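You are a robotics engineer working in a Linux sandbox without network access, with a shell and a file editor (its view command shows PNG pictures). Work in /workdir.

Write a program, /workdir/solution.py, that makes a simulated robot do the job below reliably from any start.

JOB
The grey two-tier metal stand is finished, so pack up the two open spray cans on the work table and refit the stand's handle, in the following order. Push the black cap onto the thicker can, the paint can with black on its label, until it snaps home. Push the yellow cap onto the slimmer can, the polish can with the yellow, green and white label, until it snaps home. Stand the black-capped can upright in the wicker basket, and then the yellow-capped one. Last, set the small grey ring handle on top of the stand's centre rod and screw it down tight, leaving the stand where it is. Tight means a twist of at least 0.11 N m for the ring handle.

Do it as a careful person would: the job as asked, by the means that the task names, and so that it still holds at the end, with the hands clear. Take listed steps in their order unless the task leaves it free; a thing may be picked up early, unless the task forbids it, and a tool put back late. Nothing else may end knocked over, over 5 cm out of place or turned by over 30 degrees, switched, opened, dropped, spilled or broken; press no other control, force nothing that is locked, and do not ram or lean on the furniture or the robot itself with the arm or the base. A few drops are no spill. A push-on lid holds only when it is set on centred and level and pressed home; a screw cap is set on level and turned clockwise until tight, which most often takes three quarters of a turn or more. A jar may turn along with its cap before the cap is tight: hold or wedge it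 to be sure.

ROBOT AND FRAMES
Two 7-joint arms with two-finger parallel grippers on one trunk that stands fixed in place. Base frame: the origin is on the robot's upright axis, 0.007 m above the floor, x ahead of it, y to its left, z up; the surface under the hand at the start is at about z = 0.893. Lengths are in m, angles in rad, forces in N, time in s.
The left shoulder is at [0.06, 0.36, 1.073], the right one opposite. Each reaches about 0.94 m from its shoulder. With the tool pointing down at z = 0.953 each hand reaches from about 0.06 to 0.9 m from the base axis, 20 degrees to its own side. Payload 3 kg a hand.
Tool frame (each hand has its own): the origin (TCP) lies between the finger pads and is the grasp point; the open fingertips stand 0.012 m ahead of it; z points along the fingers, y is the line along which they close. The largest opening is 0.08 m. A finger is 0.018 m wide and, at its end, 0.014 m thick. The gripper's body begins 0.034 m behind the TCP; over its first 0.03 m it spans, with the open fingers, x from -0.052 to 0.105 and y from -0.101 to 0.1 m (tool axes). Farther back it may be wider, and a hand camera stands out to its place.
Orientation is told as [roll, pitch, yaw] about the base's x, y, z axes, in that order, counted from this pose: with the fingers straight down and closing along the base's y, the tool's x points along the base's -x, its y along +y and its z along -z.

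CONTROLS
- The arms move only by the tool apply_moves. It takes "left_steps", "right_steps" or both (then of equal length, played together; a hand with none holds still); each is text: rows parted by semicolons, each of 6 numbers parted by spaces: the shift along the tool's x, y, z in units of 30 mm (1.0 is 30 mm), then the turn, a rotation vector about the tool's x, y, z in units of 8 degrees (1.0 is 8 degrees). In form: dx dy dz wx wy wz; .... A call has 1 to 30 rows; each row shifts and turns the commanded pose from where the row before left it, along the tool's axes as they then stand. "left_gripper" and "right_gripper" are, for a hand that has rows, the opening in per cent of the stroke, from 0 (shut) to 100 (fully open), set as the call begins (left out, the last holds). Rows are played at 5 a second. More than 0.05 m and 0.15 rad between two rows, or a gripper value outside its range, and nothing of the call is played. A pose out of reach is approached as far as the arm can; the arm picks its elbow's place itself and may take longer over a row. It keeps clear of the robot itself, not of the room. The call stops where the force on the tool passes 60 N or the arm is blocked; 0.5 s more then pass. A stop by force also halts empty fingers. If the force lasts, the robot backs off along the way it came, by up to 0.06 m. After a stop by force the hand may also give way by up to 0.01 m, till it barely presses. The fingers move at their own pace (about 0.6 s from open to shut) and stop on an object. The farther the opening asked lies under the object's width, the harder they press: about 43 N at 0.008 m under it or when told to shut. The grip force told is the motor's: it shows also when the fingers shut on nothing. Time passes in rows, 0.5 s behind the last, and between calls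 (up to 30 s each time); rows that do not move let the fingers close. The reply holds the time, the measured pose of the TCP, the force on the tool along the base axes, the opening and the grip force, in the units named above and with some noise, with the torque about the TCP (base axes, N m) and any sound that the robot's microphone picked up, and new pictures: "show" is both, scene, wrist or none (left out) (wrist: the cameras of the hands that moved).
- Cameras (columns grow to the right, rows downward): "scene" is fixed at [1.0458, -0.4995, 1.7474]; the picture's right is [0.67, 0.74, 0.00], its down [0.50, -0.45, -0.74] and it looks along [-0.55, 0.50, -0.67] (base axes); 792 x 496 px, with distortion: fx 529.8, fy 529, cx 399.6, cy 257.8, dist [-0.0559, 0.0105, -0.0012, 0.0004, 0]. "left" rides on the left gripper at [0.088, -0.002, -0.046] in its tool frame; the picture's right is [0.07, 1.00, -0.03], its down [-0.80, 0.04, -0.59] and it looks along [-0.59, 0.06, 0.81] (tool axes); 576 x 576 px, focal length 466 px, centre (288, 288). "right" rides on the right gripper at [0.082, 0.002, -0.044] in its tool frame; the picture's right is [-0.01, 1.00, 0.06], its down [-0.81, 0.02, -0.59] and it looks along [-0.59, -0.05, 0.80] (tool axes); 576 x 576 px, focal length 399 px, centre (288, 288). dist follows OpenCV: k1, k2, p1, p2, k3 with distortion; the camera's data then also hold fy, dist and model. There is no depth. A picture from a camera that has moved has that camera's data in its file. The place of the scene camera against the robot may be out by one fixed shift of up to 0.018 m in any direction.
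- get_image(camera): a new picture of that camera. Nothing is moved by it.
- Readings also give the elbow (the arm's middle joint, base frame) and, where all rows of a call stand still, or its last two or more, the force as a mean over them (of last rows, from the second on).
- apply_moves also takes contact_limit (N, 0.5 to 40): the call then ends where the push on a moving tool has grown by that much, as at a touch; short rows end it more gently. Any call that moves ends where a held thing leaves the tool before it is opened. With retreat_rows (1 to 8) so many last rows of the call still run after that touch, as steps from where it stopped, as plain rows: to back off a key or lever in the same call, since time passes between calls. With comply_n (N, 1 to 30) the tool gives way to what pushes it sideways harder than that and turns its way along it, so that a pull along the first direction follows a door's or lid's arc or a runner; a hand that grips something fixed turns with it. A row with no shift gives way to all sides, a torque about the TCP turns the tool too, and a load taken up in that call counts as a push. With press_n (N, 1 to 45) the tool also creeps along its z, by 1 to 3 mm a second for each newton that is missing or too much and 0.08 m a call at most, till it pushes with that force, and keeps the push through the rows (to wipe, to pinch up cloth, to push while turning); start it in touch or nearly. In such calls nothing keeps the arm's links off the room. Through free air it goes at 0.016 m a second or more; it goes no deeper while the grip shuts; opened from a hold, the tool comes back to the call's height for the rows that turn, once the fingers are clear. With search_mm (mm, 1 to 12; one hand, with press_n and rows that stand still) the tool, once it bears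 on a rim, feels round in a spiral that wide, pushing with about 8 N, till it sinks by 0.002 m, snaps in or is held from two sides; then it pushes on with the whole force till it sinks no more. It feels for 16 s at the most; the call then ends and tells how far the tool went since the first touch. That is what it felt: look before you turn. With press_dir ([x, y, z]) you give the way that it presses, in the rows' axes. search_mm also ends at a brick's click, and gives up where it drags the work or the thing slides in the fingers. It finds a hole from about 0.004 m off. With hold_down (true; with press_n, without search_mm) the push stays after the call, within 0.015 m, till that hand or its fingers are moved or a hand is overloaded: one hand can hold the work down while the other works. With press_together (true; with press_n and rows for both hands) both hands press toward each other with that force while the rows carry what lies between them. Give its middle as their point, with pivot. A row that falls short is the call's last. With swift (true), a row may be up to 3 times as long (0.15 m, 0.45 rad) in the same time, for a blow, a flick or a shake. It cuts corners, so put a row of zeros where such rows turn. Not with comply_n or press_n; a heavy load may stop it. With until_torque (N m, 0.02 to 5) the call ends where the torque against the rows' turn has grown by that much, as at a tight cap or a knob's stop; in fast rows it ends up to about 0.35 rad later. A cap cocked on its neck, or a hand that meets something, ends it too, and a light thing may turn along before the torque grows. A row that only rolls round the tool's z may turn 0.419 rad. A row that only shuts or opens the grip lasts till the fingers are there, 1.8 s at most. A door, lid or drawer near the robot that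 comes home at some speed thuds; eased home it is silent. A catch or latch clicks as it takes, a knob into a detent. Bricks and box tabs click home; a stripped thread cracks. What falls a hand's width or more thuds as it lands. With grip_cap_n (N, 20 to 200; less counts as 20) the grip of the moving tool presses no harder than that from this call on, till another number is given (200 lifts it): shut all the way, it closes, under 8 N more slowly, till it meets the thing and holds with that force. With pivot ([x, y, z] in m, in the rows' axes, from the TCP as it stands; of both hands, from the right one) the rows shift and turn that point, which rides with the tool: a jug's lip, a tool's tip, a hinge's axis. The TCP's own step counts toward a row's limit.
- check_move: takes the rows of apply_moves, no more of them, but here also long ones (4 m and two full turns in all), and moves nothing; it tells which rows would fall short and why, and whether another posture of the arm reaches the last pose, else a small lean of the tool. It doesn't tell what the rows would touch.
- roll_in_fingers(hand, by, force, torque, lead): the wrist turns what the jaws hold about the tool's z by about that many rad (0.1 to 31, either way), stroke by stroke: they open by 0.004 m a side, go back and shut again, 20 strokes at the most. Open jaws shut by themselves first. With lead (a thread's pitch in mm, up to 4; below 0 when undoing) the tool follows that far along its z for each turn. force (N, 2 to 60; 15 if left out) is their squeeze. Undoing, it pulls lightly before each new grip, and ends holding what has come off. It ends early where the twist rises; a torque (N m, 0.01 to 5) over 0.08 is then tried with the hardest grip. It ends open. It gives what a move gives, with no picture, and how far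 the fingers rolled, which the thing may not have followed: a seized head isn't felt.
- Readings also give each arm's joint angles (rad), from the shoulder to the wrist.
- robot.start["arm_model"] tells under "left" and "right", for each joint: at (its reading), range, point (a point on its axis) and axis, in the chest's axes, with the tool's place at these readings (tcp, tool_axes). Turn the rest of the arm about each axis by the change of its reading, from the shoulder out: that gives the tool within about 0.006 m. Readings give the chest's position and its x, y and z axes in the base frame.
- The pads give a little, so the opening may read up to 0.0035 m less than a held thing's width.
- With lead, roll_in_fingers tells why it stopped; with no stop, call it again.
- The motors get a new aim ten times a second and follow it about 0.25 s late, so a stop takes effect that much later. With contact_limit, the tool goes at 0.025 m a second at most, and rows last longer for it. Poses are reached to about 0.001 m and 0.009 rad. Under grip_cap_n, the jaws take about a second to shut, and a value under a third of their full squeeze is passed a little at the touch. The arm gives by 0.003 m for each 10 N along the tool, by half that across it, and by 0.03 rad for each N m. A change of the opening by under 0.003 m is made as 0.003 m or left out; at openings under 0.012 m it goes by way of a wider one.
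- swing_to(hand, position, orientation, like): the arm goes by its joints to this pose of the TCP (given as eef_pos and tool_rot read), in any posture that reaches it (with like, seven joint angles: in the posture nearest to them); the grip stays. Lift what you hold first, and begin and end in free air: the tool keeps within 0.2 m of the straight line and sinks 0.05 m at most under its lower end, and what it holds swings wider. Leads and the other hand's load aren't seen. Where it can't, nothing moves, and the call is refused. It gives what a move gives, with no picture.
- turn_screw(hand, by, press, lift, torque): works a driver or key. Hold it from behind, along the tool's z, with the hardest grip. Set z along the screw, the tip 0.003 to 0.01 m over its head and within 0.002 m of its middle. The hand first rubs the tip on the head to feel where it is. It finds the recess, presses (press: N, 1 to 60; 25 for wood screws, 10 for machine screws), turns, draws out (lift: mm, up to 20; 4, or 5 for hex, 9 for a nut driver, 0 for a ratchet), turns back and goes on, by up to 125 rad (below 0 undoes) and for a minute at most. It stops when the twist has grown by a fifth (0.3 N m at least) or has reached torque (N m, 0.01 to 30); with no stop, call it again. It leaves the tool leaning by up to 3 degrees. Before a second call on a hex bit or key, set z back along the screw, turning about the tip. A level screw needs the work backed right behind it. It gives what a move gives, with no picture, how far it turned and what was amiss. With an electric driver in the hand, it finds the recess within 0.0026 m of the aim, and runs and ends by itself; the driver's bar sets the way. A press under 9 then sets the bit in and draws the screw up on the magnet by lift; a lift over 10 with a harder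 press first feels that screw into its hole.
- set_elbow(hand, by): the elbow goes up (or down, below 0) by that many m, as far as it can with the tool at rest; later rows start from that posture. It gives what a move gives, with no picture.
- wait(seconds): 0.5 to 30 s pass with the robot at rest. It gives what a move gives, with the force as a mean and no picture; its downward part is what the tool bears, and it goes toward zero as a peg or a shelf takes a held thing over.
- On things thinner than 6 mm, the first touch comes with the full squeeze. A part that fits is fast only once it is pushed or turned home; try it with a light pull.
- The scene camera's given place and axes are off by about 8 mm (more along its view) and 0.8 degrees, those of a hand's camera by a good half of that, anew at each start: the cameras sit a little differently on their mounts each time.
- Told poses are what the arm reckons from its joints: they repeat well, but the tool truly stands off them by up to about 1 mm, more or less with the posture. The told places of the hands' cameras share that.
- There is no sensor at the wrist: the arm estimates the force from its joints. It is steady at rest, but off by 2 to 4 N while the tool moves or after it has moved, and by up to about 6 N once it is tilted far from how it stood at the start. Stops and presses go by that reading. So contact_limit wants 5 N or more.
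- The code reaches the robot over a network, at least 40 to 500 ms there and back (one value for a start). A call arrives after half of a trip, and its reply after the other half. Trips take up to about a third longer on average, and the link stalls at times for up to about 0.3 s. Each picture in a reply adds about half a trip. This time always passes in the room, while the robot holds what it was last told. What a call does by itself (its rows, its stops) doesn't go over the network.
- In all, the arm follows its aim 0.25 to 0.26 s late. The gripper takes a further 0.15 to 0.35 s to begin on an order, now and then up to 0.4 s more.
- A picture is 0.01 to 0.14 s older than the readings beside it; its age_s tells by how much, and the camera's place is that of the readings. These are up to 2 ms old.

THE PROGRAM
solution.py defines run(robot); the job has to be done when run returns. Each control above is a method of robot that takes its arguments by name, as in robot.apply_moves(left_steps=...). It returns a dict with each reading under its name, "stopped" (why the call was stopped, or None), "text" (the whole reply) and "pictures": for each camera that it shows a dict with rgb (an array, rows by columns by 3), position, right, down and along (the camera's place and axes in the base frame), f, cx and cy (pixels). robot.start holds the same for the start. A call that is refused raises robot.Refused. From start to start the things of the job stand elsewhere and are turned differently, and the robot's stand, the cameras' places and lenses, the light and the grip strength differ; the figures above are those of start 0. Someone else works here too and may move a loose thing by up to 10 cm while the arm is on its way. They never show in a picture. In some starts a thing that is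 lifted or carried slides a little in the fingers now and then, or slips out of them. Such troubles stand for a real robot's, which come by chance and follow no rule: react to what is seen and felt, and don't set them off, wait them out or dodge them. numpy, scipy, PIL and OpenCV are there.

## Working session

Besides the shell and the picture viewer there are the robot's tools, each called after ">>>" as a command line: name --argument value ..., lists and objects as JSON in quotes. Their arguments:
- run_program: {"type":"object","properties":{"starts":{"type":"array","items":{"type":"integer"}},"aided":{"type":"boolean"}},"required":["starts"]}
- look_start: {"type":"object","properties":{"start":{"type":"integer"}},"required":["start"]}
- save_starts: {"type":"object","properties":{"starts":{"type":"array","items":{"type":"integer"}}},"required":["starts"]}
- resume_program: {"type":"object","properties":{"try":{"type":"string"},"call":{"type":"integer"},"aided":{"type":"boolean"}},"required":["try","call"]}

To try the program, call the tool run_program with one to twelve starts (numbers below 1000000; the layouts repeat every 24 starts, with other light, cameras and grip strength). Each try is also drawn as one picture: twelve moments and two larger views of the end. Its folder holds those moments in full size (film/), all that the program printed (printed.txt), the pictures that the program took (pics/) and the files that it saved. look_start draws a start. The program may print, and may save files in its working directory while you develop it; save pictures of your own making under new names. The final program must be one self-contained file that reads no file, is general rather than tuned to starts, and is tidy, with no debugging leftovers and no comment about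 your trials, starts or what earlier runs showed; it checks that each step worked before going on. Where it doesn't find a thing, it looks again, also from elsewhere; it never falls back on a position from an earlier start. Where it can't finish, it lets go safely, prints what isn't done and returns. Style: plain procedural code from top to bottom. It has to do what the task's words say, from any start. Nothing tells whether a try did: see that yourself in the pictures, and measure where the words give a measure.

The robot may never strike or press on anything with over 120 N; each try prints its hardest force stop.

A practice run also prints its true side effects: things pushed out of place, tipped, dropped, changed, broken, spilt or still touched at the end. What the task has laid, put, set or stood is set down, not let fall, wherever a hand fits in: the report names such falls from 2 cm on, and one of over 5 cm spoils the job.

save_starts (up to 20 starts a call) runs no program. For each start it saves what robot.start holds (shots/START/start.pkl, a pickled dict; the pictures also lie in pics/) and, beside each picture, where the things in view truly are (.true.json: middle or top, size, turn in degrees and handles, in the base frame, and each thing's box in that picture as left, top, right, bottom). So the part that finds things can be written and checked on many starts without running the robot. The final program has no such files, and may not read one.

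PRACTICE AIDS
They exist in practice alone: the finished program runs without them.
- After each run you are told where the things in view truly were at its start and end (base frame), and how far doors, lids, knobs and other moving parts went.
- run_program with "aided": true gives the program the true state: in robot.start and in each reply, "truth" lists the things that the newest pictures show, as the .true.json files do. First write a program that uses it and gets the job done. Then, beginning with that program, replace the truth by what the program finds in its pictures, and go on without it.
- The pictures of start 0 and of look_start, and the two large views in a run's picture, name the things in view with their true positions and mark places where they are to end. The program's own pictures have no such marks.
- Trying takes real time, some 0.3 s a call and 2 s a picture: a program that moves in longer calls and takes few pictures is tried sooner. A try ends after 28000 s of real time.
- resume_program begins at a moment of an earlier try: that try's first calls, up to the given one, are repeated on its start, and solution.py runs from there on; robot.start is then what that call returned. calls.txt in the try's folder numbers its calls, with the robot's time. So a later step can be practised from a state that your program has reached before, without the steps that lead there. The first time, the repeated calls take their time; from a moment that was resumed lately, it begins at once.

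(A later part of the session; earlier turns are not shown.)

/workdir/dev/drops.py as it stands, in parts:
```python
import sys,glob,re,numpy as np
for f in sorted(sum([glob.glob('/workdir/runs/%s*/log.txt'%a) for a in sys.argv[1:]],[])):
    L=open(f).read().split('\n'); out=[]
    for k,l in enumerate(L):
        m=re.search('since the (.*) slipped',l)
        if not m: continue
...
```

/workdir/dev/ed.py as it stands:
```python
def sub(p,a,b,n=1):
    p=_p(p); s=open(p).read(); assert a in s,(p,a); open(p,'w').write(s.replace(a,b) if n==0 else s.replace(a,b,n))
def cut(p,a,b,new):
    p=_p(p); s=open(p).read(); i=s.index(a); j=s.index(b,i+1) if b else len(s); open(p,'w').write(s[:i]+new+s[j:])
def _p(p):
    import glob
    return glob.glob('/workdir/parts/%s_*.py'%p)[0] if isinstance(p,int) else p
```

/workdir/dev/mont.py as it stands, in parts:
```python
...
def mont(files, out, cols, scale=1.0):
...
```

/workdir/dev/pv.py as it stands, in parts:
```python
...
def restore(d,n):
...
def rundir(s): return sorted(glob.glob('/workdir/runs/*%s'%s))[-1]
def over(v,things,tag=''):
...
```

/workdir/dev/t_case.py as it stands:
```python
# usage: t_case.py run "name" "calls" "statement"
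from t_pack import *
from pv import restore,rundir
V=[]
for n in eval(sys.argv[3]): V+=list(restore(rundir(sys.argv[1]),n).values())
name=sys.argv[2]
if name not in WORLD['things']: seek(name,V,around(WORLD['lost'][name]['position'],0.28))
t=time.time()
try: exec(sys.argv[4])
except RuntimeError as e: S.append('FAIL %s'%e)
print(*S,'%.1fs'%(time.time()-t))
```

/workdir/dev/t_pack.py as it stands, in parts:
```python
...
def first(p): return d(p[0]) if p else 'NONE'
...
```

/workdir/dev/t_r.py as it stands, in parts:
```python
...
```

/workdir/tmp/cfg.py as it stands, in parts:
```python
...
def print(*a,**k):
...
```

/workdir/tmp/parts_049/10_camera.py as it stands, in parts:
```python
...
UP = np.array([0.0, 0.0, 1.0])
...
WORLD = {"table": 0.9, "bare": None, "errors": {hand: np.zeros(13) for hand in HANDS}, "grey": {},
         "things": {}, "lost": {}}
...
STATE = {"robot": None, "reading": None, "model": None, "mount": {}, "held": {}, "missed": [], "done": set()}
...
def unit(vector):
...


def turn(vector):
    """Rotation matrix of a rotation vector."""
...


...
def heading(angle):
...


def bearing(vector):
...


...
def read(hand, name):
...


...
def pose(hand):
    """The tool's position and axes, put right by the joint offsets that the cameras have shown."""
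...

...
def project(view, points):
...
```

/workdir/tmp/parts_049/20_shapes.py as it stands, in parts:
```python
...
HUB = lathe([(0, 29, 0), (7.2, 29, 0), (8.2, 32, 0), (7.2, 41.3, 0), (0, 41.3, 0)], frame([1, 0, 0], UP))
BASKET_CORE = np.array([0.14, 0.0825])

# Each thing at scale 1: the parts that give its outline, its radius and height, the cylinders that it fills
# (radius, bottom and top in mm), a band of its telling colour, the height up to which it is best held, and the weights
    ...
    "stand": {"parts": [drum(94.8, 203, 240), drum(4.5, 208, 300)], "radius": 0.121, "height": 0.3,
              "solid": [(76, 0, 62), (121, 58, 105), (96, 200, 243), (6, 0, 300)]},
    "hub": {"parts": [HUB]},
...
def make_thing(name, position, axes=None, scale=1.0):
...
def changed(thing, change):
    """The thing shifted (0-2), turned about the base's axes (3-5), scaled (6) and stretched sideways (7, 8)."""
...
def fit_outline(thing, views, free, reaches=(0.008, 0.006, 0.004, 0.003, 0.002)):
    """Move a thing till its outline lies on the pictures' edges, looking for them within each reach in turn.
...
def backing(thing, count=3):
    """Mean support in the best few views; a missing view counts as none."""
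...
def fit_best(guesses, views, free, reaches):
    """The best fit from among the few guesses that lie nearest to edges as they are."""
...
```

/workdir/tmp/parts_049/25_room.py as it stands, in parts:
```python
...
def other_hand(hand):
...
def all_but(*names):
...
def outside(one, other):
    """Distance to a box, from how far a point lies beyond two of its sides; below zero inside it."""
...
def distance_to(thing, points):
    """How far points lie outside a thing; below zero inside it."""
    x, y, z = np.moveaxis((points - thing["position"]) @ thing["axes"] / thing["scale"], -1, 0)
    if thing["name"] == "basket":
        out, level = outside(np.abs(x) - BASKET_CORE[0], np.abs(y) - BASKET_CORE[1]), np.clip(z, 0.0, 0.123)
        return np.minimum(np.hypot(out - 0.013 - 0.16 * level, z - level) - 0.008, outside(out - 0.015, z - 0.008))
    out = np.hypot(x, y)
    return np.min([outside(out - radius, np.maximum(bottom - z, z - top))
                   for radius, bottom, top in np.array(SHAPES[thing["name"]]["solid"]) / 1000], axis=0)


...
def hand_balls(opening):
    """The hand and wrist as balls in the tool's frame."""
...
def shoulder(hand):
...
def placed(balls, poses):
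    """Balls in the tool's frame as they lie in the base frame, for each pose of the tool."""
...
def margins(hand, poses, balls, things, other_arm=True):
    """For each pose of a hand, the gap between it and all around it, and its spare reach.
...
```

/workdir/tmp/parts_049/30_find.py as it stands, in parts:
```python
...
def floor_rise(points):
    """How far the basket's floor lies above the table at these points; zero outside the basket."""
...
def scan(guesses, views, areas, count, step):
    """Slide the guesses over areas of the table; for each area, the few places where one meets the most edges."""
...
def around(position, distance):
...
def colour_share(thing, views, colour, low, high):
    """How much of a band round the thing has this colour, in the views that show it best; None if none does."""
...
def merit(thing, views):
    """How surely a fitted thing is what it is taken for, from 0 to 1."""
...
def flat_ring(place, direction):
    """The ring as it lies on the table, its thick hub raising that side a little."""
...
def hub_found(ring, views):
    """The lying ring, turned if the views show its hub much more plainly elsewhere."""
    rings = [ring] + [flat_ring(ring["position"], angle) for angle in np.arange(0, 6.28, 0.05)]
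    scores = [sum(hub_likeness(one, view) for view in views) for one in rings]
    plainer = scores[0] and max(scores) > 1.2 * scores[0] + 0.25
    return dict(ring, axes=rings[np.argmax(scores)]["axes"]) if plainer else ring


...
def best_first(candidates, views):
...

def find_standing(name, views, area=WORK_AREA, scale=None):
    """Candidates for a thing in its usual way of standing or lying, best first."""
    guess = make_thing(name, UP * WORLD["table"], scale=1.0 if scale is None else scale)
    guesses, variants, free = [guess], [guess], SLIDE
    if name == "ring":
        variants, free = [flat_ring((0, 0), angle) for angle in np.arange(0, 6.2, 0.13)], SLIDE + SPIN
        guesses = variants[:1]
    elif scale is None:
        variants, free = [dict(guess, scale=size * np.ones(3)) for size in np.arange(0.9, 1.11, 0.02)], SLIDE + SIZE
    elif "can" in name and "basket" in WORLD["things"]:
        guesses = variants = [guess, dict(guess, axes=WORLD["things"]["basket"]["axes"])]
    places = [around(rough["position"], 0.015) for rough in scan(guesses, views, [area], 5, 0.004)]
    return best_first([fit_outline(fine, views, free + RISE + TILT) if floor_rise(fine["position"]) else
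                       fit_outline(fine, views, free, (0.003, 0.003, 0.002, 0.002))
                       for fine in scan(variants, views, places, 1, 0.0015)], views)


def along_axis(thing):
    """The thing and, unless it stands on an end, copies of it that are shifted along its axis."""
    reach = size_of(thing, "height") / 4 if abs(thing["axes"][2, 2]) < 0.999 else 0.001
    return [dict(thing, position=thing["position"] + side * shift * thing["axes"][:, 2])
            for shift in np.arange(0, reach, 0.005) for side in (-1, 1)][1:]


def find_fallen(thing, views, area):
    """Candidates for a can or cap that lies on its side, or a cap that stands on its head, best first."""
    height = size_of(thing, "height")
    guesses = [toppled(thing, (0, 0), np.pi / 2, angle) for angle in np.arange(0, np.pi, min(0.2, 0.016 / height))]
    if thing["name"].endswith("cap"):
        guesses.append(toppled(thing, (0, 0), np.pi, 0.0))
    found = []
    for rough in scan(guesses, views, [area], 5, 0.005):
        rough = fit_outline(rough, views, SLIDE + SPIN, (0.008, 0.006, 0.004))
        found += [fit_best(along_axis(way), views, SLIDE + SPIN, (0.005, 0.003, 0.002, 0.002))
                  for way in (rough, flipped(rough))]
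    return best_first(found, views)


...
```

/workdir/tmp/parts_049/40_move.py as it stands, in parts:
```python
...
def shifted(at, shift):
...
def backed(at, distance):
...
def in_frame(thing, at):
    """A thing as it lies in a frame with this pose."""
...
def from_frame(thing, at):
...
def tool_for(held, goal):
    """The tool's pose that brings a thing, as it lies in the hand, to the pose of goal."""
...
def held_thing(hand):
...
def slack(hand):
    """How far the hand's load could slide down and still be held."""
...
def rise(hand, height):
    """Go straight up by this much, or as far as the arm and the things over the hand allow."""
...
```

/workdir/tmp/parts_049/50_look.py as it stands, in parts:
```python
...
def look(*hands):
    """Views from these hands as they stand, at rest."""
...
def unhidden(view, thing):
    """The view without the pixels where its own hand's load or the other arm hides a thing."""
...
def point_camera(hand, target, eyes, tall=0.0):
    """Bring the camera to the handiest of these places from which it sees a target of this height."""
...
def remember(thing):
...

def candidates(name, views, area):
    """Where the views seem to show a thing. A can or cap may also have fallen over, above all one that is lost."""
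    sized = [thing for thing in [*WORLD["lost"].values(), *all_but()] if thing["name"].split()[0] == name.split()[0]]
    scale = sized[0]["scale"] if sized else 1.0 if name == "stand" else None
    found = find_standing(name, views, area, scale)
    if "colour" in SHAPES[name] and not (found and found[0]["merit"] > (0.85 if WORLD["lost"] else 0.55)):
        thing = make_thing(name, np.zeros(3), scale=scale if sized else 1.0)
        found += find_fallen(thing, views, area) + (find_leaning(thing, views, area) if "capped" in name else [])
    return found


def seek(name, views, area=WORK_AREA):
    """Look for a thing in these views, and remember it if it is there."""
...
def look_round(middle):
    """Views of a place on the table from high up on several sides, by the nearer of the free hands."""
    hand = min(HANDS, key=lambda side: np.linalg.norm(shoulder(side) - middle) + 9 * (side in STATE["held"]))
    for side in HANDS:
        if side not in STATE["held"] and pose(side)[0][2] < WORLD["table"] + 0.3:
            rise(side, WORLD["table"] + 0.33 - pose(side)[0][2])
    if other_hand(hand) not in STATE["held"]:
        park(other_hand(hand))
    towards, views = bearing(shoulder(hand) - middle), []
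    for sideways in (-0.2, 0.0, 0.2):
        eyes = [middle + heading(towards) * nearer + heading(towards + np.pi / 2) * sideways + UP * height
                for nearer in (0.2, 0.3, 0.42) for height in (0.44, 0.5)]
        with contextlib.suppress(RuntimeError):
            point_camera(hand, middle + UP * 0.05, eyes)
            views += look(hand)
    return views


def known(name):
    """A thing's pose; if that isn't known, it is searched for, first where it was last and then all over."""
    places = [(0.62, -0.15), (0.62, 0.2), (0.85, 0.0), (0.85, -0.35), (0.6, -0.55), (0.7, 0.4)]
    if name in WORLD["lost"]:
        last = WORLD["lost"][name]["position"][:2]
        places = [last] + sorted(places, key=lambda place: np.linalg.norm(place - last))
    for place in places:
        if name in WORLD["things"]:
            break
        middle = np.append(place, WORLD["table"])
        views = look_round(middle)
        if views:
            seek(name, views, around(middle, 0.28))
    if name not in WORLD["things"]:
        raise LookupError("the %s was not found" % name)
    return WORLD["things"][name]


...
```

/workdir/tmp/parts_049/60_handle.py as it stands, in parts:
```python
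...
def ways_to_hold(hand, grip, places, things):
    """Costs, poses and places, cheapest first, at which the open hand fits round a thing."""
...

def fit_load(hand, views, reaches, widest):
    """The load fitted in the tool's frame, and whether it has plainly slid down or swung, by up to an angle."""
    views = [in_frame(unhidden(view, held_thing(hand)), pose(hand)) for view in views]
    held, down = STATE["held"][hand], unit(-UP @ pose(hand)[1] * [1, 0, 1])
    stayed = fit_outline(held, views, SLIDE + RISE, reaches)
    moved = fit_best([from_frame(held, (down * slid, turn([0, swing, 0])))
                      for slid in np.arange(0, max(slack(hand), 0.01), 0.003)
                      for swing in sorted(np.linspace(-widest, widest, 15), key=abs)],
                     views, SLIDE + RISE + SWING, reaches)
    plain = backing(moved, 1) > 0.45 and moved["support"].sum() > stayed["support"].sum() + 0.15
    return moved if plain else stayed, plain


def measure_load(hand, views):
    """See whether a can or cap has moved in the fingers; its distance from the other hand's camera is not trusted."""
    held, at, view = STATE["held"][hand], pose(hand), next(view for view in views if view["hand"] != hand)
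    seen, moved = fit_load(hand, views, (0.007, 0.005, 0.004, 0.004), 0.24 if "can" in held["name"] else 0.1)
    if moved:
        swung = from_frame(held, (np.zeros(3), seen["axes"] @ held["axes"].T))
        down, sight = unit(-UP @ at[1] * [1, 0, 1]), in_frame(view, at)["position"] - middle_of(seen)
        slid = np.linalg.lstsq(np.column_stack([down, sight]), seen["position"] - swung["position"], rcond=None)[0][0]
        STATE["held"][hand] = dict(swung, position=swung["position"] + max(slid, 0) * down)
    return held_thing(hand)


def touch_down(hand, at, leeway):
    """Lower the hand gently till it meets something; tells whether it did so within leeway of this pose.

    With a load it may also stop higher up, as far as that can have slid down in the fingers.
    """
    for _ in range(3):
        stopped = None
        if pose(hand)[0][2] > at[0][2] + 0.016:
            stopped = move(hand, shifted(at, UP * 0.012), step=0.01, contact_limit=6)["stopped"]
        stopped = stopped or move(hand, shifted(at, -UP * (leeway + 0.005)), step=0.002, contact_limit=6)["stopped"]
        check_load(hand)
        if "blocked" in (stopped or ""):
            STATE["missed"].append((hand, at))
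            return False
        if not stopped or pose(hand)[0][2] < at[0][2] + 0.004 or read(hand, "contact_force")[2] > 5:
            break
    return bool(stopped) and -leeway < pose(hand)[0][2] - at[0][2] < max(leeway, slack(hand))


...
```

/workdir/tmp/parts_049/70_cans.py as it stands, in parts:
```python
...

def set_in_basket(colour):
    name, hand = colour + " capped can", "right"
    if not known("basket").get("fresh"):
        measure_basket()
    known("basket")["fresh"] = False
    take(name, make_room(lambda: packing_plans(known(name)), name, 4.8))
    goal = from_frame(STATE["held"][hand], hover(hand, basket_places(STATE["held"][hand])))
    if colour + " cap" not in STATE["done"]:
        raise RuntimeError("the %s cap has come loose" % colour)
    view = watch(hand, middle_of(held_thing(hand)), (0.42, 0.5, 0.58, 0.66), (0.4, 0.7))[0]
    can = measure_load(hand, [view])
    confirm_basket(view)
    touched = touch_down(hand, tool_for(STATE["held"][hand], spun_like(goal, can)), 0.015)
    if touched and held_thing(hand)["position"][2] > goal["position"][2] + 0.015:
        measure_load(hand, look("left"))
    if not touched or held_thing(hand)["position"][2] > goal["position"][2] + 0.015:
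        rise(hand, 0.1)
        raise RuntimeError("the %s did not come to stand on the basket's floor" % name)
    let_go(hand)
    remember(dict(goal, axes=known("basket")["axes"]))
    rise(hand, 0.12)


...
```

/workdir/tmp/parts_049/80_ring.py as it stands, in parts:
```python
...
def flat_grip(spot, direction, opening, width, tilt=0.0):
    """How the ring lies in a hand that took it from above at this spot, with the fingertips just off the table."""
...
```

```bash
cd /workdir/dev && sed -i 's/m(\\S+).\*tilt (\\S+)'"'"',r)/m(\\S+)(?:.*tilt (\\S+))?'"'"',r)/; s/re.sub(r'"'"'\\.\\d'"'"','"''"',q.group(6))/re.sub(r"\\.\\d","",q.group(6) or "z"+q.group(4))/' drops.py && python3 drops.py 036 037 04 | cut -c1-250
```

```text
036.80 *ycap(60,15)h20 d24 m.96 t90/90
036.83 *ring(52,17)h6 d4 m.89 t95/95
036.84 *ring(47,10)h7 d2 m.87 t95/95
036.87 *yCAN(72,-12)h26 d7 m.75 t0/0 | *ring(51,7)h2 d3 m.84 t95/95 | *ring(48,3)h6 d4 m.87 t95/95
036.89 *bcap(57,-11)h22 d7 m.90 t0/0 | *bCAN(47,-9)h28 d1 m.78 t0/0 | *yCAN(84,-12)h25 d3 m.76 t0/0
037.88 *bCAN(72,-7)h29 d3 m.84 t90/90 | *bCAN(69,-2)h25 d2 m.74 t0/0
037.90 *bCAN(56,-34)h33 d7 m.82 t90/90
037.93 *ring(51,-5)h9 d5 m.87 t95/95
037.97 *bcap(63,-2)h15 d2 m.78 t0/0 | *bCAN(62,-22)h32 d9 m.73 t89/90 | *bCAN(52,-15)h13 d23 m.68 t90/90
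040.13 *bcap(58,-11)h12 d3 m.88 t0/0 | *bcap(55,-10)h15 d3 m.95 t0/0 | *bcap(64,-8)h25 d17 m.79 t180/180
040.14 *bCAN(73,-23)h15 d6 m.73 t0/0 | *yCAN(75,-43)h31 d28 m.63 t0/0 | *ring(49,3)h6 d4 m.88 t95/95
040.18 *bcap(51,-16)h14 d11 m.79 t180/180
040.21 *bcap(61,-15)h19 d2 m.88 t0/0 | *bcap(71,-16)h12 d5 m.87 t0/0 | *bcap(70,-14)h18 d3 m.92 t0/0 | *ring(53,-11)h16 d17 m.89 t95/95
041.27 *bcap(59,-14)h13 d5 m.92 t0/0 | *bcan(66,1)h31 d7 m.67 t90/90
041.32 *ring(53,19)h36 d5 m.70 t95/95 | *ring(60,-9)h3 d17 m.61 t95/95 | *ring(54,33)h37 d7 m.90 t95/95
042.101 *bcap(56,-16)h14 d12 m.77 t180/180 | *bcap(55,-11)h15 d10 m.77 t180/180
042.106 *bcan(92,-25)h27 d2 m.63 t0/0 | *yCAN(56,-12)h32 d3 m.75 t0/0
042.107 *ring(53,4)h14 d12 m.89 t95/95
045.108 *ring(46,3)h6 d8 m.91 tz897 | *ring(43,6)h1 d4 m.90 tz897 | *ring(43,6)h1 d4 m.90 tz897
045.109 *bcan(83,-2)h18 d2 m.75 tz894
045.111 *bCAN(54,-16)h26 d8 m.84 tz889 | *ring(53,0)h14 d4 m.89 tz897 | *ring(59,0)h11 d1 m.61 tz897
045.112 *yCAN(76,-29)h32 d11 m.92 tz930 | *yCAN(67,-14)h12 d10 m.91 tz930
045.114 *bCAN(56,-36)h33 d2 m.85 tz894
045.116 *bCAN(76,-8)h30 d7 m.64 tz925 | *yCAN(63,-12)h29 d0 m.59 tz890 | *ring(53,4)h30 d5 m.77 tz897
047.122 *bCAN(81,-18)h23 d10 m.70 t0/0
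047.167 *bCAN(79,-18)h31 d23 m.64 t87/90 | *ring(49,4)h14 d20 m.87 t95/95
047.191 *yCAN(58,-27)h31 d22 m.85 t90/90
049.124 *bCAN(70,-8)h29 d2 m.76 tz922 | *bCAN(65,-18)h30 d2 m.77 tz917 | *bCAN(52,-5)h11 d7 m.63 tz888
049.125 *bcap(58,-10)h18 d3 m.84 tz924
049.130 *yCAN(68,-13)h37 d5 m.85 tz941 | *ring(58,15)h36 d32 m.85 tz916
049.134 *bcan(85,-24)h15 d9 m.78 tz896 | *ring(53,-9)h15 d3 m.90 tz902 | *ring(64,29)h38 LOST
049.167 *bCAN(77,-25)h36 d4 m.82 tz937 | *bCAN(72,-17)h6 d7 m.80 tz936 | *bCAN(70,-11)h13 d8 m.84 tz937 | *ring(51,1)h16 d13 m.76 tz911 | *ring(52,14)h35 d17 m.87 tz911 | *ring(55,-5)h20 LOST
```

```bash
cd /workdir/dev && grep -n '"solid"' ../parts/*.py | cut -c1-150; cat > e_.py <<'E'
from ed import *
# hollow top tray
sub(20,'''"solid": [(76, 0, 62), (121, 58, 105), (96, 200, 243), (6, 0, 300)]},''','''"solid": [(76, 0, 62), (121, 58, 105), (96, 198, 200), (6, 0, 300)], "walls": [(92, 200, 243)]},''')
sub(20,'''BASKET_CORE = np.array([0.14, 0.0825])
''','''BASKET_CORE = np.array([0.14, 0.0825])
TRAY_FLOOR = 0.206
''')
sub(25,'''    return np.min([outside(out - radius, np.maximum(bottom - z, z - top))
                   for radius, bottom, top in np.array(SHAPES[thing["name"]]["solid"]) / 1000], axis=0)''','''    return np.min([outside(out - radius if kind == "solid" else abs(out - radius) - 0.004, np.maximum(low - z, z - high))
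                   for kind in ("solid", "walls")
                   for radius, low, high in np.array(SHAPES[thing["name"]].get(kind, [])) / 1000], axis=0)''')
sub(30,'''    rings = [ring] + [flat_ring(ring["position"], angle) for angle in np.arange(0, 6.28, 0.05)]''','''    rings = [dict(ring, axes=turn(UP * angle) @ ring["axes"]) for angle in np.arange(0, 6.28, 0.05)]''')
sub(30,'''    return dict(ring, axes=rings[np.argmax(scores)]["axes"]) if plainer else ring''','''    return rings[np.argmax(scores)] if plainer else ring''')
cut(30,'def find_standing','def along_axis','''def find_standing(name, views, area, scale):
    """Candidates for a thing that stands upright, best first. Without a scale, its size is fitted too."""
    guess = make_thing(name, UP * WORLD["table"], scale=1.0 if scale is None else scale)
    guesses, variants, free = [guess], [guess], SLIDE
    if scale is None:
        variants, free = [dict(guess, scale=size * np.ones(3)) for size in np.arange(0.9, 1.11, 0.02)], SLIDE + SIZE
    elif "can" in name and "basket" in WORLD["things"]:
        guesses = variants = [guess, dict(guess, axes=WORLD["things"]["basket"]["axes"])]
    count = 10 if name in WORLD["lost"] else 5
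    places = [around(rough["position"], 0.015) for rough in scan(guesses, views, [area], count, 0.004)]
    return best_first([fit_outline(fine, views, free + RISE + TILT) if floor_rise(fine["position"]) else
                       fit_outline(fine, views, free, (0.003, 0.003, 0.002, 0.002))
                       for fine in scan(variants, views, places, 1, 0.0015)], views)


def find_ring(views, area, height=0.0):
    """Candidates for the ring as it lies this high over the table, best first."""
    guesses = [changed(flat_ring((0, 0), angle), np.eye(9)[2] * height) for angle in np.arange(0, 6.2, 0.13)]
    places = [around(rough["position"], 0.012) for rough in scan(guesses[:1], views, [area], 20, 0.003)]
    return best_first([fit_outline(fine, views, SLIDE + SPIN, (0.003, 0.003, 0.002, 0.002))
                       for fine in scan(guesses, views, places, 1, 0.0015)], views)


''')
sub(30,'''    for rough in scan(guesses, views, [area], 5, 0.005):''','''    for rough in scan(guesses, views, [area], 8, 0.005):''')
cut(50,'def candidates','    sized =','''def candidates(name, views, area):
    """Where the views seem to show a thing. It may have fallen over, and the ring into the stand's top tray."""
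    if name == "ring":
        stand = name in WORLD["lost"] and WORLD["things"].get("stand")
        return find_ring(views, area) + (find_ring(views, around(stand["position"], 0.07), TRAY_FLOOR) if stand else [])
''')
E
python3 e_.py; grep -n "find_standing" *.py ../parts/*.py | cut -c1-110; python3 t_r.py; grep -E " look<" ../runs/049_start134/log.txt | tail -22 | awk '{printf "%s%s ", $1,$4}'
```

```text
../parts/20_shapes.py:26:            "solid": [(radius + 1, 0, top - 32), (0.8 * radius, 0, top - 21), (17, 0, top - 12), (8, 0, top)],
../parts/20_shapes.py:33:            "radius": radius / 1000 + 0.001, "height": top / 1000, "solid": [(radius + 1, 0, top)],
../parts/20_shapes.py:56:    "tin": {"parts": [drum(43, 0, 95)], "radius": 0.0435, "height": 0.098, "solid": [(44, 0, 98)]},
../parts/20_shapes.py:58:              "solid": [(76, 0, 62), (121, 58, 105), (96, 200, 243), (6, 0, 300)]},
../parts/20_shapes.py:61:             "radius": HUB_END, "height": 0.012, "solid": [(40, -4, 7)], "tones": (0.5, 4, 2, 0)},
../parts/25_room.py:32:                   for radius, bottom, top in np.array(SHAPES[thing["name"]]["solid"]) / 1000], axis=0)
../parts/25_room.py:59:             for radius, bottom, top in np.array(SHAPES[thing["name"]]["solid"][:1]) / 1000
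e_.py:14:cut(30,'def find_standing','def along_axis','''def find_standing(name, views, area, scale):
t_end.py:18:    th=(find_standing(name,V[:3],around(p,0.03),sc) if a in('0.0','180.0') else find_fallen(make_t
t_end2.py:24:    th=(find_standing(name,V[:3],around(p,0.03),sc) if a in('0.0','180.0') else find_fallen(make_
t_find.py:11:            c=find_standing(n,V)
../parts/30_find.py:178:def find_standing(name, views, area, scale):
../parts/50_look.py:104:    found = find_standing(name, views, area, scale)
[411, 414, 417] 11s
   0.76 [0.64  0.304] [0.   0.65 0.88]
   0.30 [0.652 0.249] [0.   0.29 0.31]
   0.29 [0.699 0.308] [0.   0.31 0.27]
[429, 432] 8s
   0.90 [0.641 0.304] [0.04 0.9 ]
   0.46 [0.881 0.17 ] [0.46 0.15]
   0.44 [0.896 0.176] [0.44 0.19]
all 38s
   0.89 [0.641 0.303] [0.86 0.89 0.88 0.   0.66 0.91 0.83 0.04 0.88]
   0.40 [0.649 0.253] [0.33 0.43 0.42 0.34 0.   0.29 0.25 0.2  0.24 0.14 0.21 0.21]
   0.39 [ 0.946 -0.151] [0.36 0.32 0.41 0.23 0.22 0.39 0.22 0.35 0.32 0.31 0.22 0.24]
all 24s
   0.89 [0.641 0.303] [0.86 0.92 0.85 0.   0.66 0.89]
   0.35 [0.65 0.25] [0.28 0.36 0.36 0.31 0.   0.19 0.3 ]
   0.34 [0.904 0.185] [0.3  0.36 0.3  0.11 0.36 0.04 0.23]
[411, 414, 417] 5s
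   0.76 [0.64  0.304] [0.   0.65 0.88]
   0.25 [0.597 0.275] [0.13 0.18 0.31]
   0.25 [0.615 0.367] [0.3  0.19]
[429, 432] 4s
   0.90 [0.641 0.304] [0.04 0.9 ]
   0.35 [0.609 0.271] [0.19 0.35]
   0.20 [0.653 0.258] [0.2 0.2]
all 9s
   0.89 [0.641 0.303] [0.86 0.89 0.88 0.   0.66 0.91 0.83 0.04 0.88]
   0.28 [0.597 0.275] [0.25 0.17 0.16 0.07 0.26 0.34 0.09 0.18]
   0.23 [0.619 0.379] [0.22 0.18 0.29 0.17]
222l 229r 239l 242l 245l 248l 251l 254l 257l 260l 263l 266l 269l 275r 278r 281r 284r 287r 290r 293r 296r 299r 
```

```bash
cd /workdir/dev && for c in "[239,242,245]" "[248,251,254]"; do python3 t_case.py 049_start134 ring "$c" "r=known('ring'); print(r['position'],r['merit'],r['support'],r['axes'][:,0]); print(hub_plans(r)); lay_ring_ready()"; done; python3 t_case.py 049_start167 ring "[411,414,417]" "r=known('ring'); print(r['position'],r['merit'],r['support'],r['axes'][:,0]); print(hub_plans(r)); lay_ring_ready()"; python3 pv.py 049_start134 3 0.7 239 242 245
```

```text
Traceback (most recent call last):
  File "/workdir/dev/t_case.py", line 9, in <module>
    try: exec(sys.argv[4])
         ~~~~^^^^^^^^^^^^^
  File "<string>", line 1, in <module>
  File "/workdir/parts/50_look.py", line 190, in known
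    views = look_round(middle)
  File "/workdir/parts/50_look.py", line 175, in look_round
    point_camera(hand, middle + UP * 0.05, eyes)
    ~~~~~~~~~~~~^^^^^^^^^^^^^^^^^^^^^^^^^^^^^^^^
  File "/workdir/parts/50_look.py", line 62, in point_camera
    travel(hand, [[poses[k]] for k in np.argsort(costs) if gaps[k] > 0.04 and spares[k] > 0.005])
    ~~~~~~^^^^^^^^^^^^^^^^^^^^^^^^^^^^^^^^^^^^^^^^^^^^^^^^^^^^^^^^^^^^^^^^^^^^^^^^^^^^^^^^^^^^^^^
  File "/workdir/parts/40_move.py", line 188, in travel
    if stops and in_reach(hand, stops + poses[1:]):
                 ~~~~~~~~^^^^^^^^^^^^^^^^^^^^^^^^^
  File "/workdir/parts/40_move.py", line 128, in in_reach
    return "fall short" not in STATE["robot"].check_move(**{hand + "_steps": text})["text"]
                               ^^^^^^^^^^^^^^^^^^^^^^^^^
AttributeError: 'NoneType' object has no attribute 'check_move'
Traceback (most recent call last):
  File "/workdir/dev/t_case.py", line 9, in <module>
    try: exec(sys.argv[4])
         ~~~~^^^^^^^^^^^^^
  File "<string>", line 1, in <module>
  File "/workdir/parts/50_look.py", line 190, in known
    views = look_round(middle)
  File "/workdir/parts/50_look.py", line 175, in look_round
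    point_camera(hand, middle + UP * 0.05, eyes)
    ~~~~~~~~~~~~^^^^^^^^^^^^^^^^^^^^^^^^^^^^^^^^
  File "/workdir/parts/50_look.py", line 62, in point_camera
    travel(hand, [[poses[k]] for k in np.argsort(costs) if gaps[k] > 0.04 and spares[k] > 0.005])
    ~~~~~~^^^^^^^^^^^^^^^^^^^^^^^^^^^^^^^^^^^^^^^^^^^^^^^^^^^^^^^^^^^^^^^^^^^^^^^^^^^^^^^^^^^^^^^
  File "/workdir/parts/40_move.py", line 188, in travel
    if stops and in_reach(hand, stops + poses[1:]):
                 ~~~~~~~~^^^^^^^^^^^^^^^^^^^^^^^^^
  File "/workdir/parts/40_move.py", line 128, in in_reach
    return "fall short" not in STATE["robot"].check_move(**{hand + "_steps": text})["text"]
                               ^^^^^^^^^^^^^^^^^^^^^^^^^
AttributeError: 'NoneType' object has no attribute 'check_move'
Traceback (most recent call last):
  File "/workdir/dev/t_case.py", line 9, in <module>
    try: exec(sys.argv[4])
         ~~~~^^^^^^^^^^^^^
  File "<string>", line 1, in <module>
  File "/workdir/parts/50_look.py", line 190, in known
    views = look_round(middle)
  File "/workdir/parts/50_look.py", line 169, in look_round
    park(other_hand(hand))
    ~~~~^^^^^^^^^^^^^^^^^^
  File "/workdir/parts/50_look.py", line 18, in park
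    travel(hand, [[rest]])
    ~~~~~~^^^^^^^^^^^^^^^^
  File "/workdir/parts/40_move.py", line 188, in travel
    if stops and in_reach(hand, stops + poses[1:]):
                 ~~~~~~~~^^^^^^^^^^^^^^^^^^^^^^^^^
  File "/workdir/parts/40_move.py", line 128, in in_reach
    return "fall short" not in STATE["robot"].check_move(**{hand + "_steps": text})["text"]
                               ^^^^^^^^^^^^^^^^^^^^^^^^^
AttributeError: 'NoneType' object has no attribute 'check_move'
```

View /workdir/tmp/a.png

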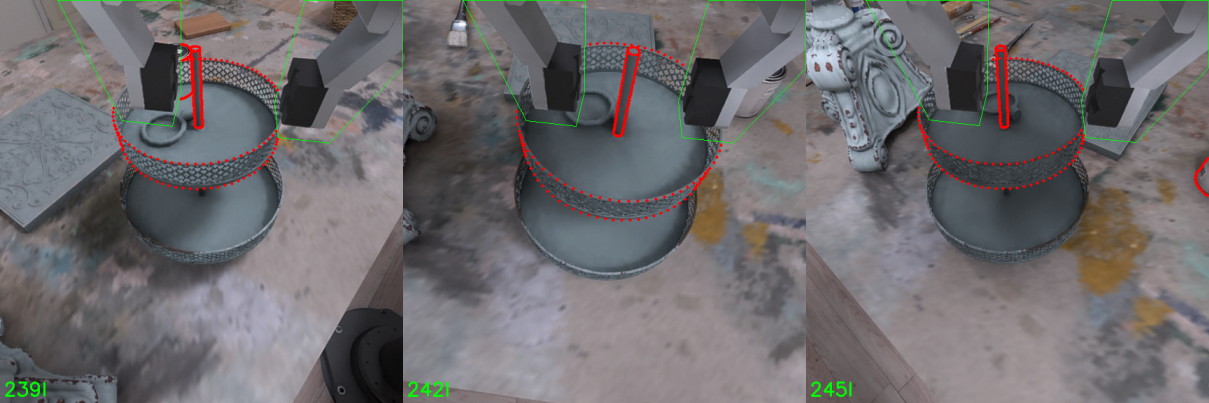

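```bash
cd /workdir/dev && sed -n '1,40p' ../parts/10_camera.py; cat > e_.py <<'E'
from ed import *
sub(50,'''    """Views of a place on the table from high up on several sides, by the nearer of the free hands."""''','''    """Views of a place from high up on several sides, by the nearer of the free hands."""''')
sub(50,'''    towards, views = bearing(shoulder(hand) - middle), []
    for sideways in (-0.2, 0.0, 0.2):
        eyes = [middle + heading(towards) * nearer + heading(towards + np.pi / 2) * sideways + UP * height
''','''    towards, share, views = bearing(shoulder(hand) - middle), 1 - 2 * (middle[2] - WORLD["table"]), []
    for sideways in (-0.2, 0.0, 0.2):
        eyes = [middle + share * (heading(towards) * nearer + heading(towards + np.pi / 2) * sideways + UP * height)
''')
sub(50,'''point_camera(hand, middle + UP * 0.05, eyes)''','''point_camera(hand, middle + UP * 0.05 * share, eyes)''')
cut(50,'def known','    if name not in WORLD["things"]:\n        raise Look','''def known(name):
    """A thing's pose; if that isn't known, it is searched for, first where it was last and then all over."""
    places = [(0.62, -0.15, 0), (0.62, 0.2, 0), (0.85, 0.0, 0), (0.85, -0.35, 0), (0.6, -0.55, 0), (0.7, 0.4, 0)]
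    if name in WORLD["lost"]:
        last = WORLD["lost"][name]["position"] * [1, 1, 0]
        if name == "ring":
            places.append((*known("stand")["position"][:2], TRAY_FLOOR))
        places = sorted([last] + places, key=lambda place: np.linalg.norm((place - last)[:2]))
    for place in places + [(0.48, 0.0, 0), (0.48, 0.4, 0), (0.95, 0.25, 0), (0.9, -0.6, 0)]:
        if name in WORLD["things"]:
            break
        views = look_round(place + UP * WORLD["table"])
        if views:
            seek(name, views, around(place, 0.28))
''')
cut(60,'def fit_load','def measure_load','''def fit_load(hand, views, reaches, widest):
    """The load fitted in the tool's frame, and whether it has plainly slid down or swung, by up to an angle."""
    views = [in_frame(unhidden(view, held_thing(hand)), pose(hand)) for view in views]
    held, down = STATE["held"][hand], unit(-UP @ pose(hand)[1] * [1, 0, 1])
    stayed = fit_outline(held, views, SLIDE + RISE, reaches)
    moved = fit_best([from_frame(held, (down * slid, turn([0, swing, 0])))
                      for slid in np.arange(0, max(slack(hand), 0.01), 0.003)
                      for swing in sorted(np.linspace(-widest, widest, 15), key=abs)],
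                     views, SLIDE + RISE + SWING, reaches)
    plain = backing(moved, 1) > 0.45 and moved["support"].sum() > stayed["support"].sum() + 0.15
    return moved if plain else stayed, plain


''')
E
python3 e_.py; python3 t_case.py 049_start167 stand "[411,414,417]" "seek('ring',V,around((0.62,0.2),0.28)); r=known('ring'); print(r['position'],r['merit'],r['support'],r['axes'][:,0]); print(hub_plans(r)); lay_ring_ready()"
cat > t_sl2.py <<'E'
from pv import *
import re
for d in sorted(sum([glob.glob('/workdir/runs/%s*'%a) for a in sys.argv[1:]],[])):
    try: L=open(d+'/log.txt').read().split('\n')
    except OSError: continue
    for i,l in enumerate(L):
        m=re.match(r'\s*(\d+) t\d+ look<watch<set_in_basket',l)
        if not m: continue
        V=restore(d,int(m.group(1))); hand='right'; held=STATE['held'][hand]; th=held_thing(hand)
        td=[x for x in L[i:i+14] if re.match(r'\s*\d+ t\d+ touch_down<set_in',x)]
        z=float(re.search(r' r \[-?\d+ -?\d+ (\d+)\]',td[-1]).group(1))/1000 if td else np.nan
        true=(th['position'][2]-(pose(hand)[0][2]-z))-WORLD['table']-floor_rise(th['position'])
        out=[]
        for vs in ([V['left']],[V['left'],V['right']]):
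            STATE['held'][hand]=held; c=measure_load(hand,vs); s,p=None,None
            out.append('%3.0f/%2.0f'%(1000*(th['position'][2]-c['position'][2]),np.degrees(np.arccos(min(1,c['axes'][:,2]@th['axes'][:,2])))))
        STATE['held'][hand]=held; s,p=fit_load(hand,[V['left'],V['right']],(0.007,0.005,0.004,0.004),0.24)
        if abs(true)>0.004 or any(o!='  0/ 0' for o in out): print(d[-12:],m.group(1),held['name'][:6],'touch %3.0f'%(1000*true),*out,np.round(s['support'],2),'col',colour_share(th,[V['left']],*SHAPES[th['name']]['colour']),flush=True)
E
(timeout 550 python3 t_sl2.py 040 041 042 > ../tmp/a.txt & timeout 550 python3 t_sl2.py 045 047 049 > ../tmp/b.txt; wait); cat ../tmp/a.txt ../tmp/b.txt | cut -c1-90
```

```text
import contextlib
import itertools
import re

import cv2
import numpy as np
from scipy import ndimage
from scipy.optimize import least_squares
from scipy.spatial.transform import Rotation

HANDS = ("left", "right")
UP = np.array([0.0, 0.0, 1.0])
DOWNWARD = np.diag([-1.0, 1.0, -1.0])

# What the program has found out so far; "table" starts as the rough height that the job names.
WORLD = {"table": 0.9, "bare": None, "errors": {hand: np.zeros(13) for hand in HANDS}, "grey": {},
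         "things": {}, "lost": {}}
# The robot, its last readings, its arm model, each camera's pose in its tool's frame, what each hand holds,
# the poses that a hand failed to get to, and the parts of the job that are done.
STATE = {"robot": None, "reading": None, "model": None, "mount": {}, "held": {}, "missed": [], "done": set()}


# ---------------------------------------------------------------- geometry

def unit(vector):
    vector = np.asarray(vector, float)
    return vector / np.maximum(np.linalg.norm(vector, axis=-1, keepdims=True), 1e-12)


def turn(vector):
    """Rotation matrix of a rotation vector."""
    return cv2.Rodrigues(np.asarray(vector, float))[0]


def turn_between(start, end):
    """Rotation vector, in base axes, that takes one orientation to another."""
    return Rotation.from_matrix(end @ start.T).as_rotvec()


def frame(z, x):
[0.6404 0.3035 0.9107] 0.7625183 [0.     0.6479 0.8771] [-0.5709 -0.8164  0.0867]
[]
ring:NONE FAIL  11.9s
/040_start12 99 black  touch  -1   0/ 0   4/ 3 [0.85 1.  ] col 0.9642857142857143
/040_start17 117 black  touch   0   0/ 0   2/10 [0.32 1.  ] col 0.6071428571428571
/040_start18 200 yellow touch   2   0/ 0   2/ 2 [0.74 1.  ] col 1.0
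/040_start97 115 black  touch  17  16/ 0  20/ 8 [0.5  0.95] col 0.75
/040_start97 157 yellow touch  -1  -0/ 7  -0/ 6 [0.66 1.  ] col 0.8571428571428571
/041_start23 96 black  touch   1   0/ 0   7/10 [0.62 1.  ] col 0.9285714285714286
/041_start25 144 yellow touch  -2   0/ 0   0/ 1 [0.82 1.  ] col 1.0
/041_start27 193 yellow touch  -1   0/ 0   0/ 2 [0.64 0.64] col 0.8928571428571429
/041_start30 118 black  touch   4   0/ 0   5/ 6 [0.48 1.  ] col 0.9642857142857143
/041_start30 155 yellow touch  -2   0/ 0  48/12 [0.56 0.78] col 0.9642857142857143
/041_start31 100 black  touch   3   0/ 0   1/ 1 [0.81 1.  ] col 0.9285714285714286
/041_start34 164 yellow touch  -2   0/ 0  17/ 2 [0.78 0.86] col 1.0
042_start100 207 black  touch   7   0/ 0   0/ 0 [0.82] col 1.0
042_start100 247 yellow touch   6   0/ 0   5/ 2 [0.87 1.  ] col 1.0
042_start102 155 yellow touch  -1   0/ 0  10/11 [0.72 0.75] col 0.9642857142857143
042_start103 96 black  touch   4   0/ 0   2/ 0 [0.81 0.95] col 0.8928571428571429
042_start105 166 yellow touch  -6   0/ 0  -0/ 1 [0.91 0.86] col 0.8214285714285714
042_start106 182 black  touch   1   0/ 0   2/ 1 [0.86 0.85] col 0.75
042_start106 250 yellow touch  -3   0/ 0  -0/ 1 [0.86 0.8 ] col 0.9285714285714286
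/042_start54 118 black  touch   2   0/ 0   4/ 8 [0.34 1.  ] col 0.9642857142857143
/042_start54 155 yellow touch   2   0/ 0  50/ 0 [0.67 0.9 ] col 1.0
045_start109 126 black  touch   1   0/ 0   1/ 0 [0.87 0.97] col 0.9285714285714286
045_start111 137 black  touch  -1   0/ 0   0/ 5 [0.53 1.  ] col 0.9642857142857143
045_start112 113 black  touch   8   0/ 0   0/ 0 [0.88 0.43] col 0.8928571428571429
045_start113 121 black  touch   8   2/ 2   7/12 [0.3 1. ] col 0.42857142857142855
045_start114 167 yellow touch  -0   0/ 0  -0/ 1 [0.6 1. ] col 1.0
045_start116 162 black  touch  11   0/ 0   0/ 0 [0.7  0.43] col 0.7142857142857143
045_start118 112 black  touch   0  -0/ 0   2/ 1 [0.71 1.  ] col 0.2857142857142857
047_start138 140 yellow touch   5   0/ 0   0/ 0 [0.92 0.91] col 0.9642857142857143
047_start146 150 black  touch   2   0/ 0   1/ 0 [0.93 0.9 ] col 0.9285714285714286
047_start167 189 yellow touch   5   0/ 0   0/ 0 [0.92 1.  ] col 1.0
049_start120 152 yellow touch  -1   0/ 0   1/ 3 [0.89 1.  ] col 1.0
049_start122 187 yellow touch  73   0/ 0  70/ 6 [0.44 1.  ] col 0.0
049_start122 268 yellow touch  16   0/ 0   0/ 0 [0.63 1.  ] col 0.9642857142857143
049_start124 230 black  touch  16  14/ 0  15/ 0 [0.82 1.  ] col 0.9285714285714286
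049_start124 270 yellow touch  39  35/ 1  36/ 1 [0.76 1.  ] col 0.35714285714285715
049_start125 170 yellow touch   1   0/ 0  59/13 [0.33 0.74] col 1.0
049_start126 115 black  touch   1   0/ 0   3/ 9 [0.43 0.95] col 0.7857142857142857
049_start127 100 black  touch   4   0/ 0   0/ 0 [0.81 0.96] col 0.8928571428571429
049_start129 183 yellow touch   3   7/ 7  -0/ 2 [0.76 0.99] col 0.0
049_start130 140 black  touch   3   0/ 0   7/ 4 [0.59 1.  ] col 0.0
049_start130 236 yellow touch  -2   0/ 0  52/ 1 [0.45 1.  ] col 1.0
049_start134 159 yellow touch   5   0/ 0   0/ 0 [0.82 1.  ] col 1.0
```

```bash
cd /workdir/dev && cat > e_.py <<'E'
from ed import *
sub(70,'def set_in_basket','''def has_slid(hand, drop):
    """Whether the other hand's camera bears out that the load has slid down this far; to be safe, it is taken to have."""
    views, ways = look(other_hand(hand)), [changed(held_thing(hand), np.eye(9)[2] * up) for up in (0.0, -drop)]
    stayed, slid = (merit(fit_outline(way, views, SLIDE + RISE, (0.005, 0.004)), views) for way in ways)
    STATE["held"][hand] = in_frame(ways[1], pose(hand))
    return slid > stayed - 0.05


def set_in_basket''')
cut(70,'    if touched and held_thing(hand)["position"][2] >','        rise(hand, 0.1)','''    drop = held_thing(hand)["position"][2] - goal["position"][2]
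    if (drop > 0.015 and not has_slid(hand, drop)) or not touched:
''')
sub(60,'max(leeway, slack(hand))','max(leeway, 1.1 * slack(hand))')
E
python3 e_.py; cat > t_rs.py <<'E'
from t_pack import *
from pv import restore,rundir
restore(rundir('049_start167'),417)
ring=remember(flat_ring((0.6404,0.3035),np.arctan2(-.8164,-.5709)))
res=[]
for tilt in (0,-.2,.2,-.45,.45,-.7,.7):
  for ang in np.arange(60,301,15):
    for side in (-1,1):
      g=flat_grip(RING_RADIUS*heading(np.radians(ang)),np.radians(ang)+side*np.pi/2,WIRE_OPENING,0.007,tilt); at=tool_for(g,ring)
      for h in HANDS:
        P=[at,backed(at,0.04),backed(at,0.08),shifted(at,UP*0.02)]
        gaps,sp=margins(h,P,hand_balls(WIRE_OPENING),all_but('ring'),False)
        B=placed(hand_balls(WIRE_OPENING),P); hg=(distance_to(known('stand'),B[...,:3])-B[...,3]).min()
        res.append((min(gaps.min(),sp.min()+0.005),h,tilt,ang,side,round(gaps.min(),3),round(hg,3),round(sp.min(),3)))
for r in sorted(res,reverse=True)[:8]: print(*r)
print()
for r in sorted(res,key=lambda r:-r[6])[:10]: print(*r)
E
python3 t_rs.py
```

```text
-0.004036465933878658 left 0.7 120 1 -0.004 -0.004 0.141
-0.01073701813289676 right 0.7 120 1 -0.004 -0.004 -0.016
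-0.012122240102645503 right 0.7 300 -1 -0.012 -0.012 -0.013
-0.012122240102645503 left 0.7 300 -1 -0.012 -0.012 0.137
-0.012122240102645503 left 0.7 195 1 -0.012 -0.012 0.001
-0.012122240102645503 left 0.7 180 1 -0.012 -0.012 0.014
-0.012122240102645503 left 0.7 165 1 -0.012 -0.012 0.037
-0.012122240102645503 left 0.7 150 1 -0.012 -0.012 0.068

-0.03748756042631774 left -0.7 135 -1 -0.023 0.017 -0.042
-0.02308142380542997 right -0.7 135 -1 -0.023 0.017 -0.023
-0.032945585385328595 left -0.7 150 -1 -0.023 0.013 -0.038
-0.05006816605472043 right -0.7 150 -1 -0.023 0.013 -0.055
-0.02308142380542997 left -0.7 165 -1 -0.023 0.007 -0.025
-0.09028474507442408 right -0.7 165 -1 -0.023 0.007 -0.095
-0.025919205202798938 left -0.45 135 -1 -0.003 0.002 -0.031
-0.03913182516919878 right -0.45 135 -1 -0.003 0.002 -0.044
-0.026883808173080562 left -0.7 120 -1 -0.023 -0.0 -0.032
-0.02308142380542997 right -0.7 120 -1 -0.023 -0.0 0.003
```

```bash
cd /workdir/dev && cat > t_rs.py <<'E'
from t_pack import *
from pv import restore,rundir
restore(rundir('049_start167'),417); st=known('stand')['position']; rng=np.random.default_rng(0)
def ok(ring,tilts,skews):
    for t in tilts:
      for k in skews:
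        G=[flat_grip(RING_RADIUS*heading(a),a+s*np.pi/2+k,WIRE_OPENING,0.007,t) for a in np.radians(np.arange(60,301,15)) for s in (-1,1)]
        for h in HANDS:
            if ways_to_hold(h,G[0],[from_frame(G[0],tool_for(g,ring)) for g in G],all_but('ring')): return 1
    return 0
for r in (0.13,0.14,0.15,0.16,0.17,0.18,0.2):
    R=[flat_ring(st+r*heading(b),rng.uniform(0,6.28)) for b in np.radians(np.linspace(-150,-40,10))]
    print(r,[sum(ok(x,*a) for x in R) for a in (((0,-.2,.2,-.45,.45),(0,)),((0,-.2,.2,-.3,-.35,.45),(0,)),((0,-.2,.2,-.35,.45),(0,-.5,.5)))],flush=True)
E
python3 t_rs.py
```

```text
0.13 [0, 0, 0]
0.14 [0, 0, 5]
0.15 [0, 5, 8]
0.16 [7, 7, 8]
0.17 [8, 8, 8]
0.18 [9, 9, 9]
0.2 [9, 9, 9]
```

```bash
cd /workdir/dev && grep -E "look<(look_at_rod|hand_over|watch)" ../runs/049_start120/log.txt | awk '{printf "%s%s ", $1,$3}'; cat > t_hb.py <<'E'
from pv import *
ims=[]
for n,h in eval(sys.argv[2]):
    v=restore(rundir(sys.argv[1]),n)[h]; o=other_hand(h); B=placed(HAND_BODY[117:120],[pose(o)])[0]
    im=np.ascontiguousarray(v['rgb'][...,::-1]).copy()
    for *m,r in B:
        m=np.array(m); cv2.circle(im,project(v,m).astype(int).tolist(),int(v['f']*r/((m-v['position'])@v['axes'][:,2])),(0,0,255),1)
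    ims.append(np.ascontiguousarray(im[::-1,::-1]))
mont(ims,'/workdir/tmp/a.png',3,0.8)
E
```

```text
40look<watch<set_cap_on 72look<watch<set_cap_on 119look<watch<set_in_basket 152look<watch<set_in_basket 207look<hand_over<set_ring_on 209look<hand_over<set_ring_on 216look<hand_over<set_ring_on 222look<look_at_rod<start_thread 
```

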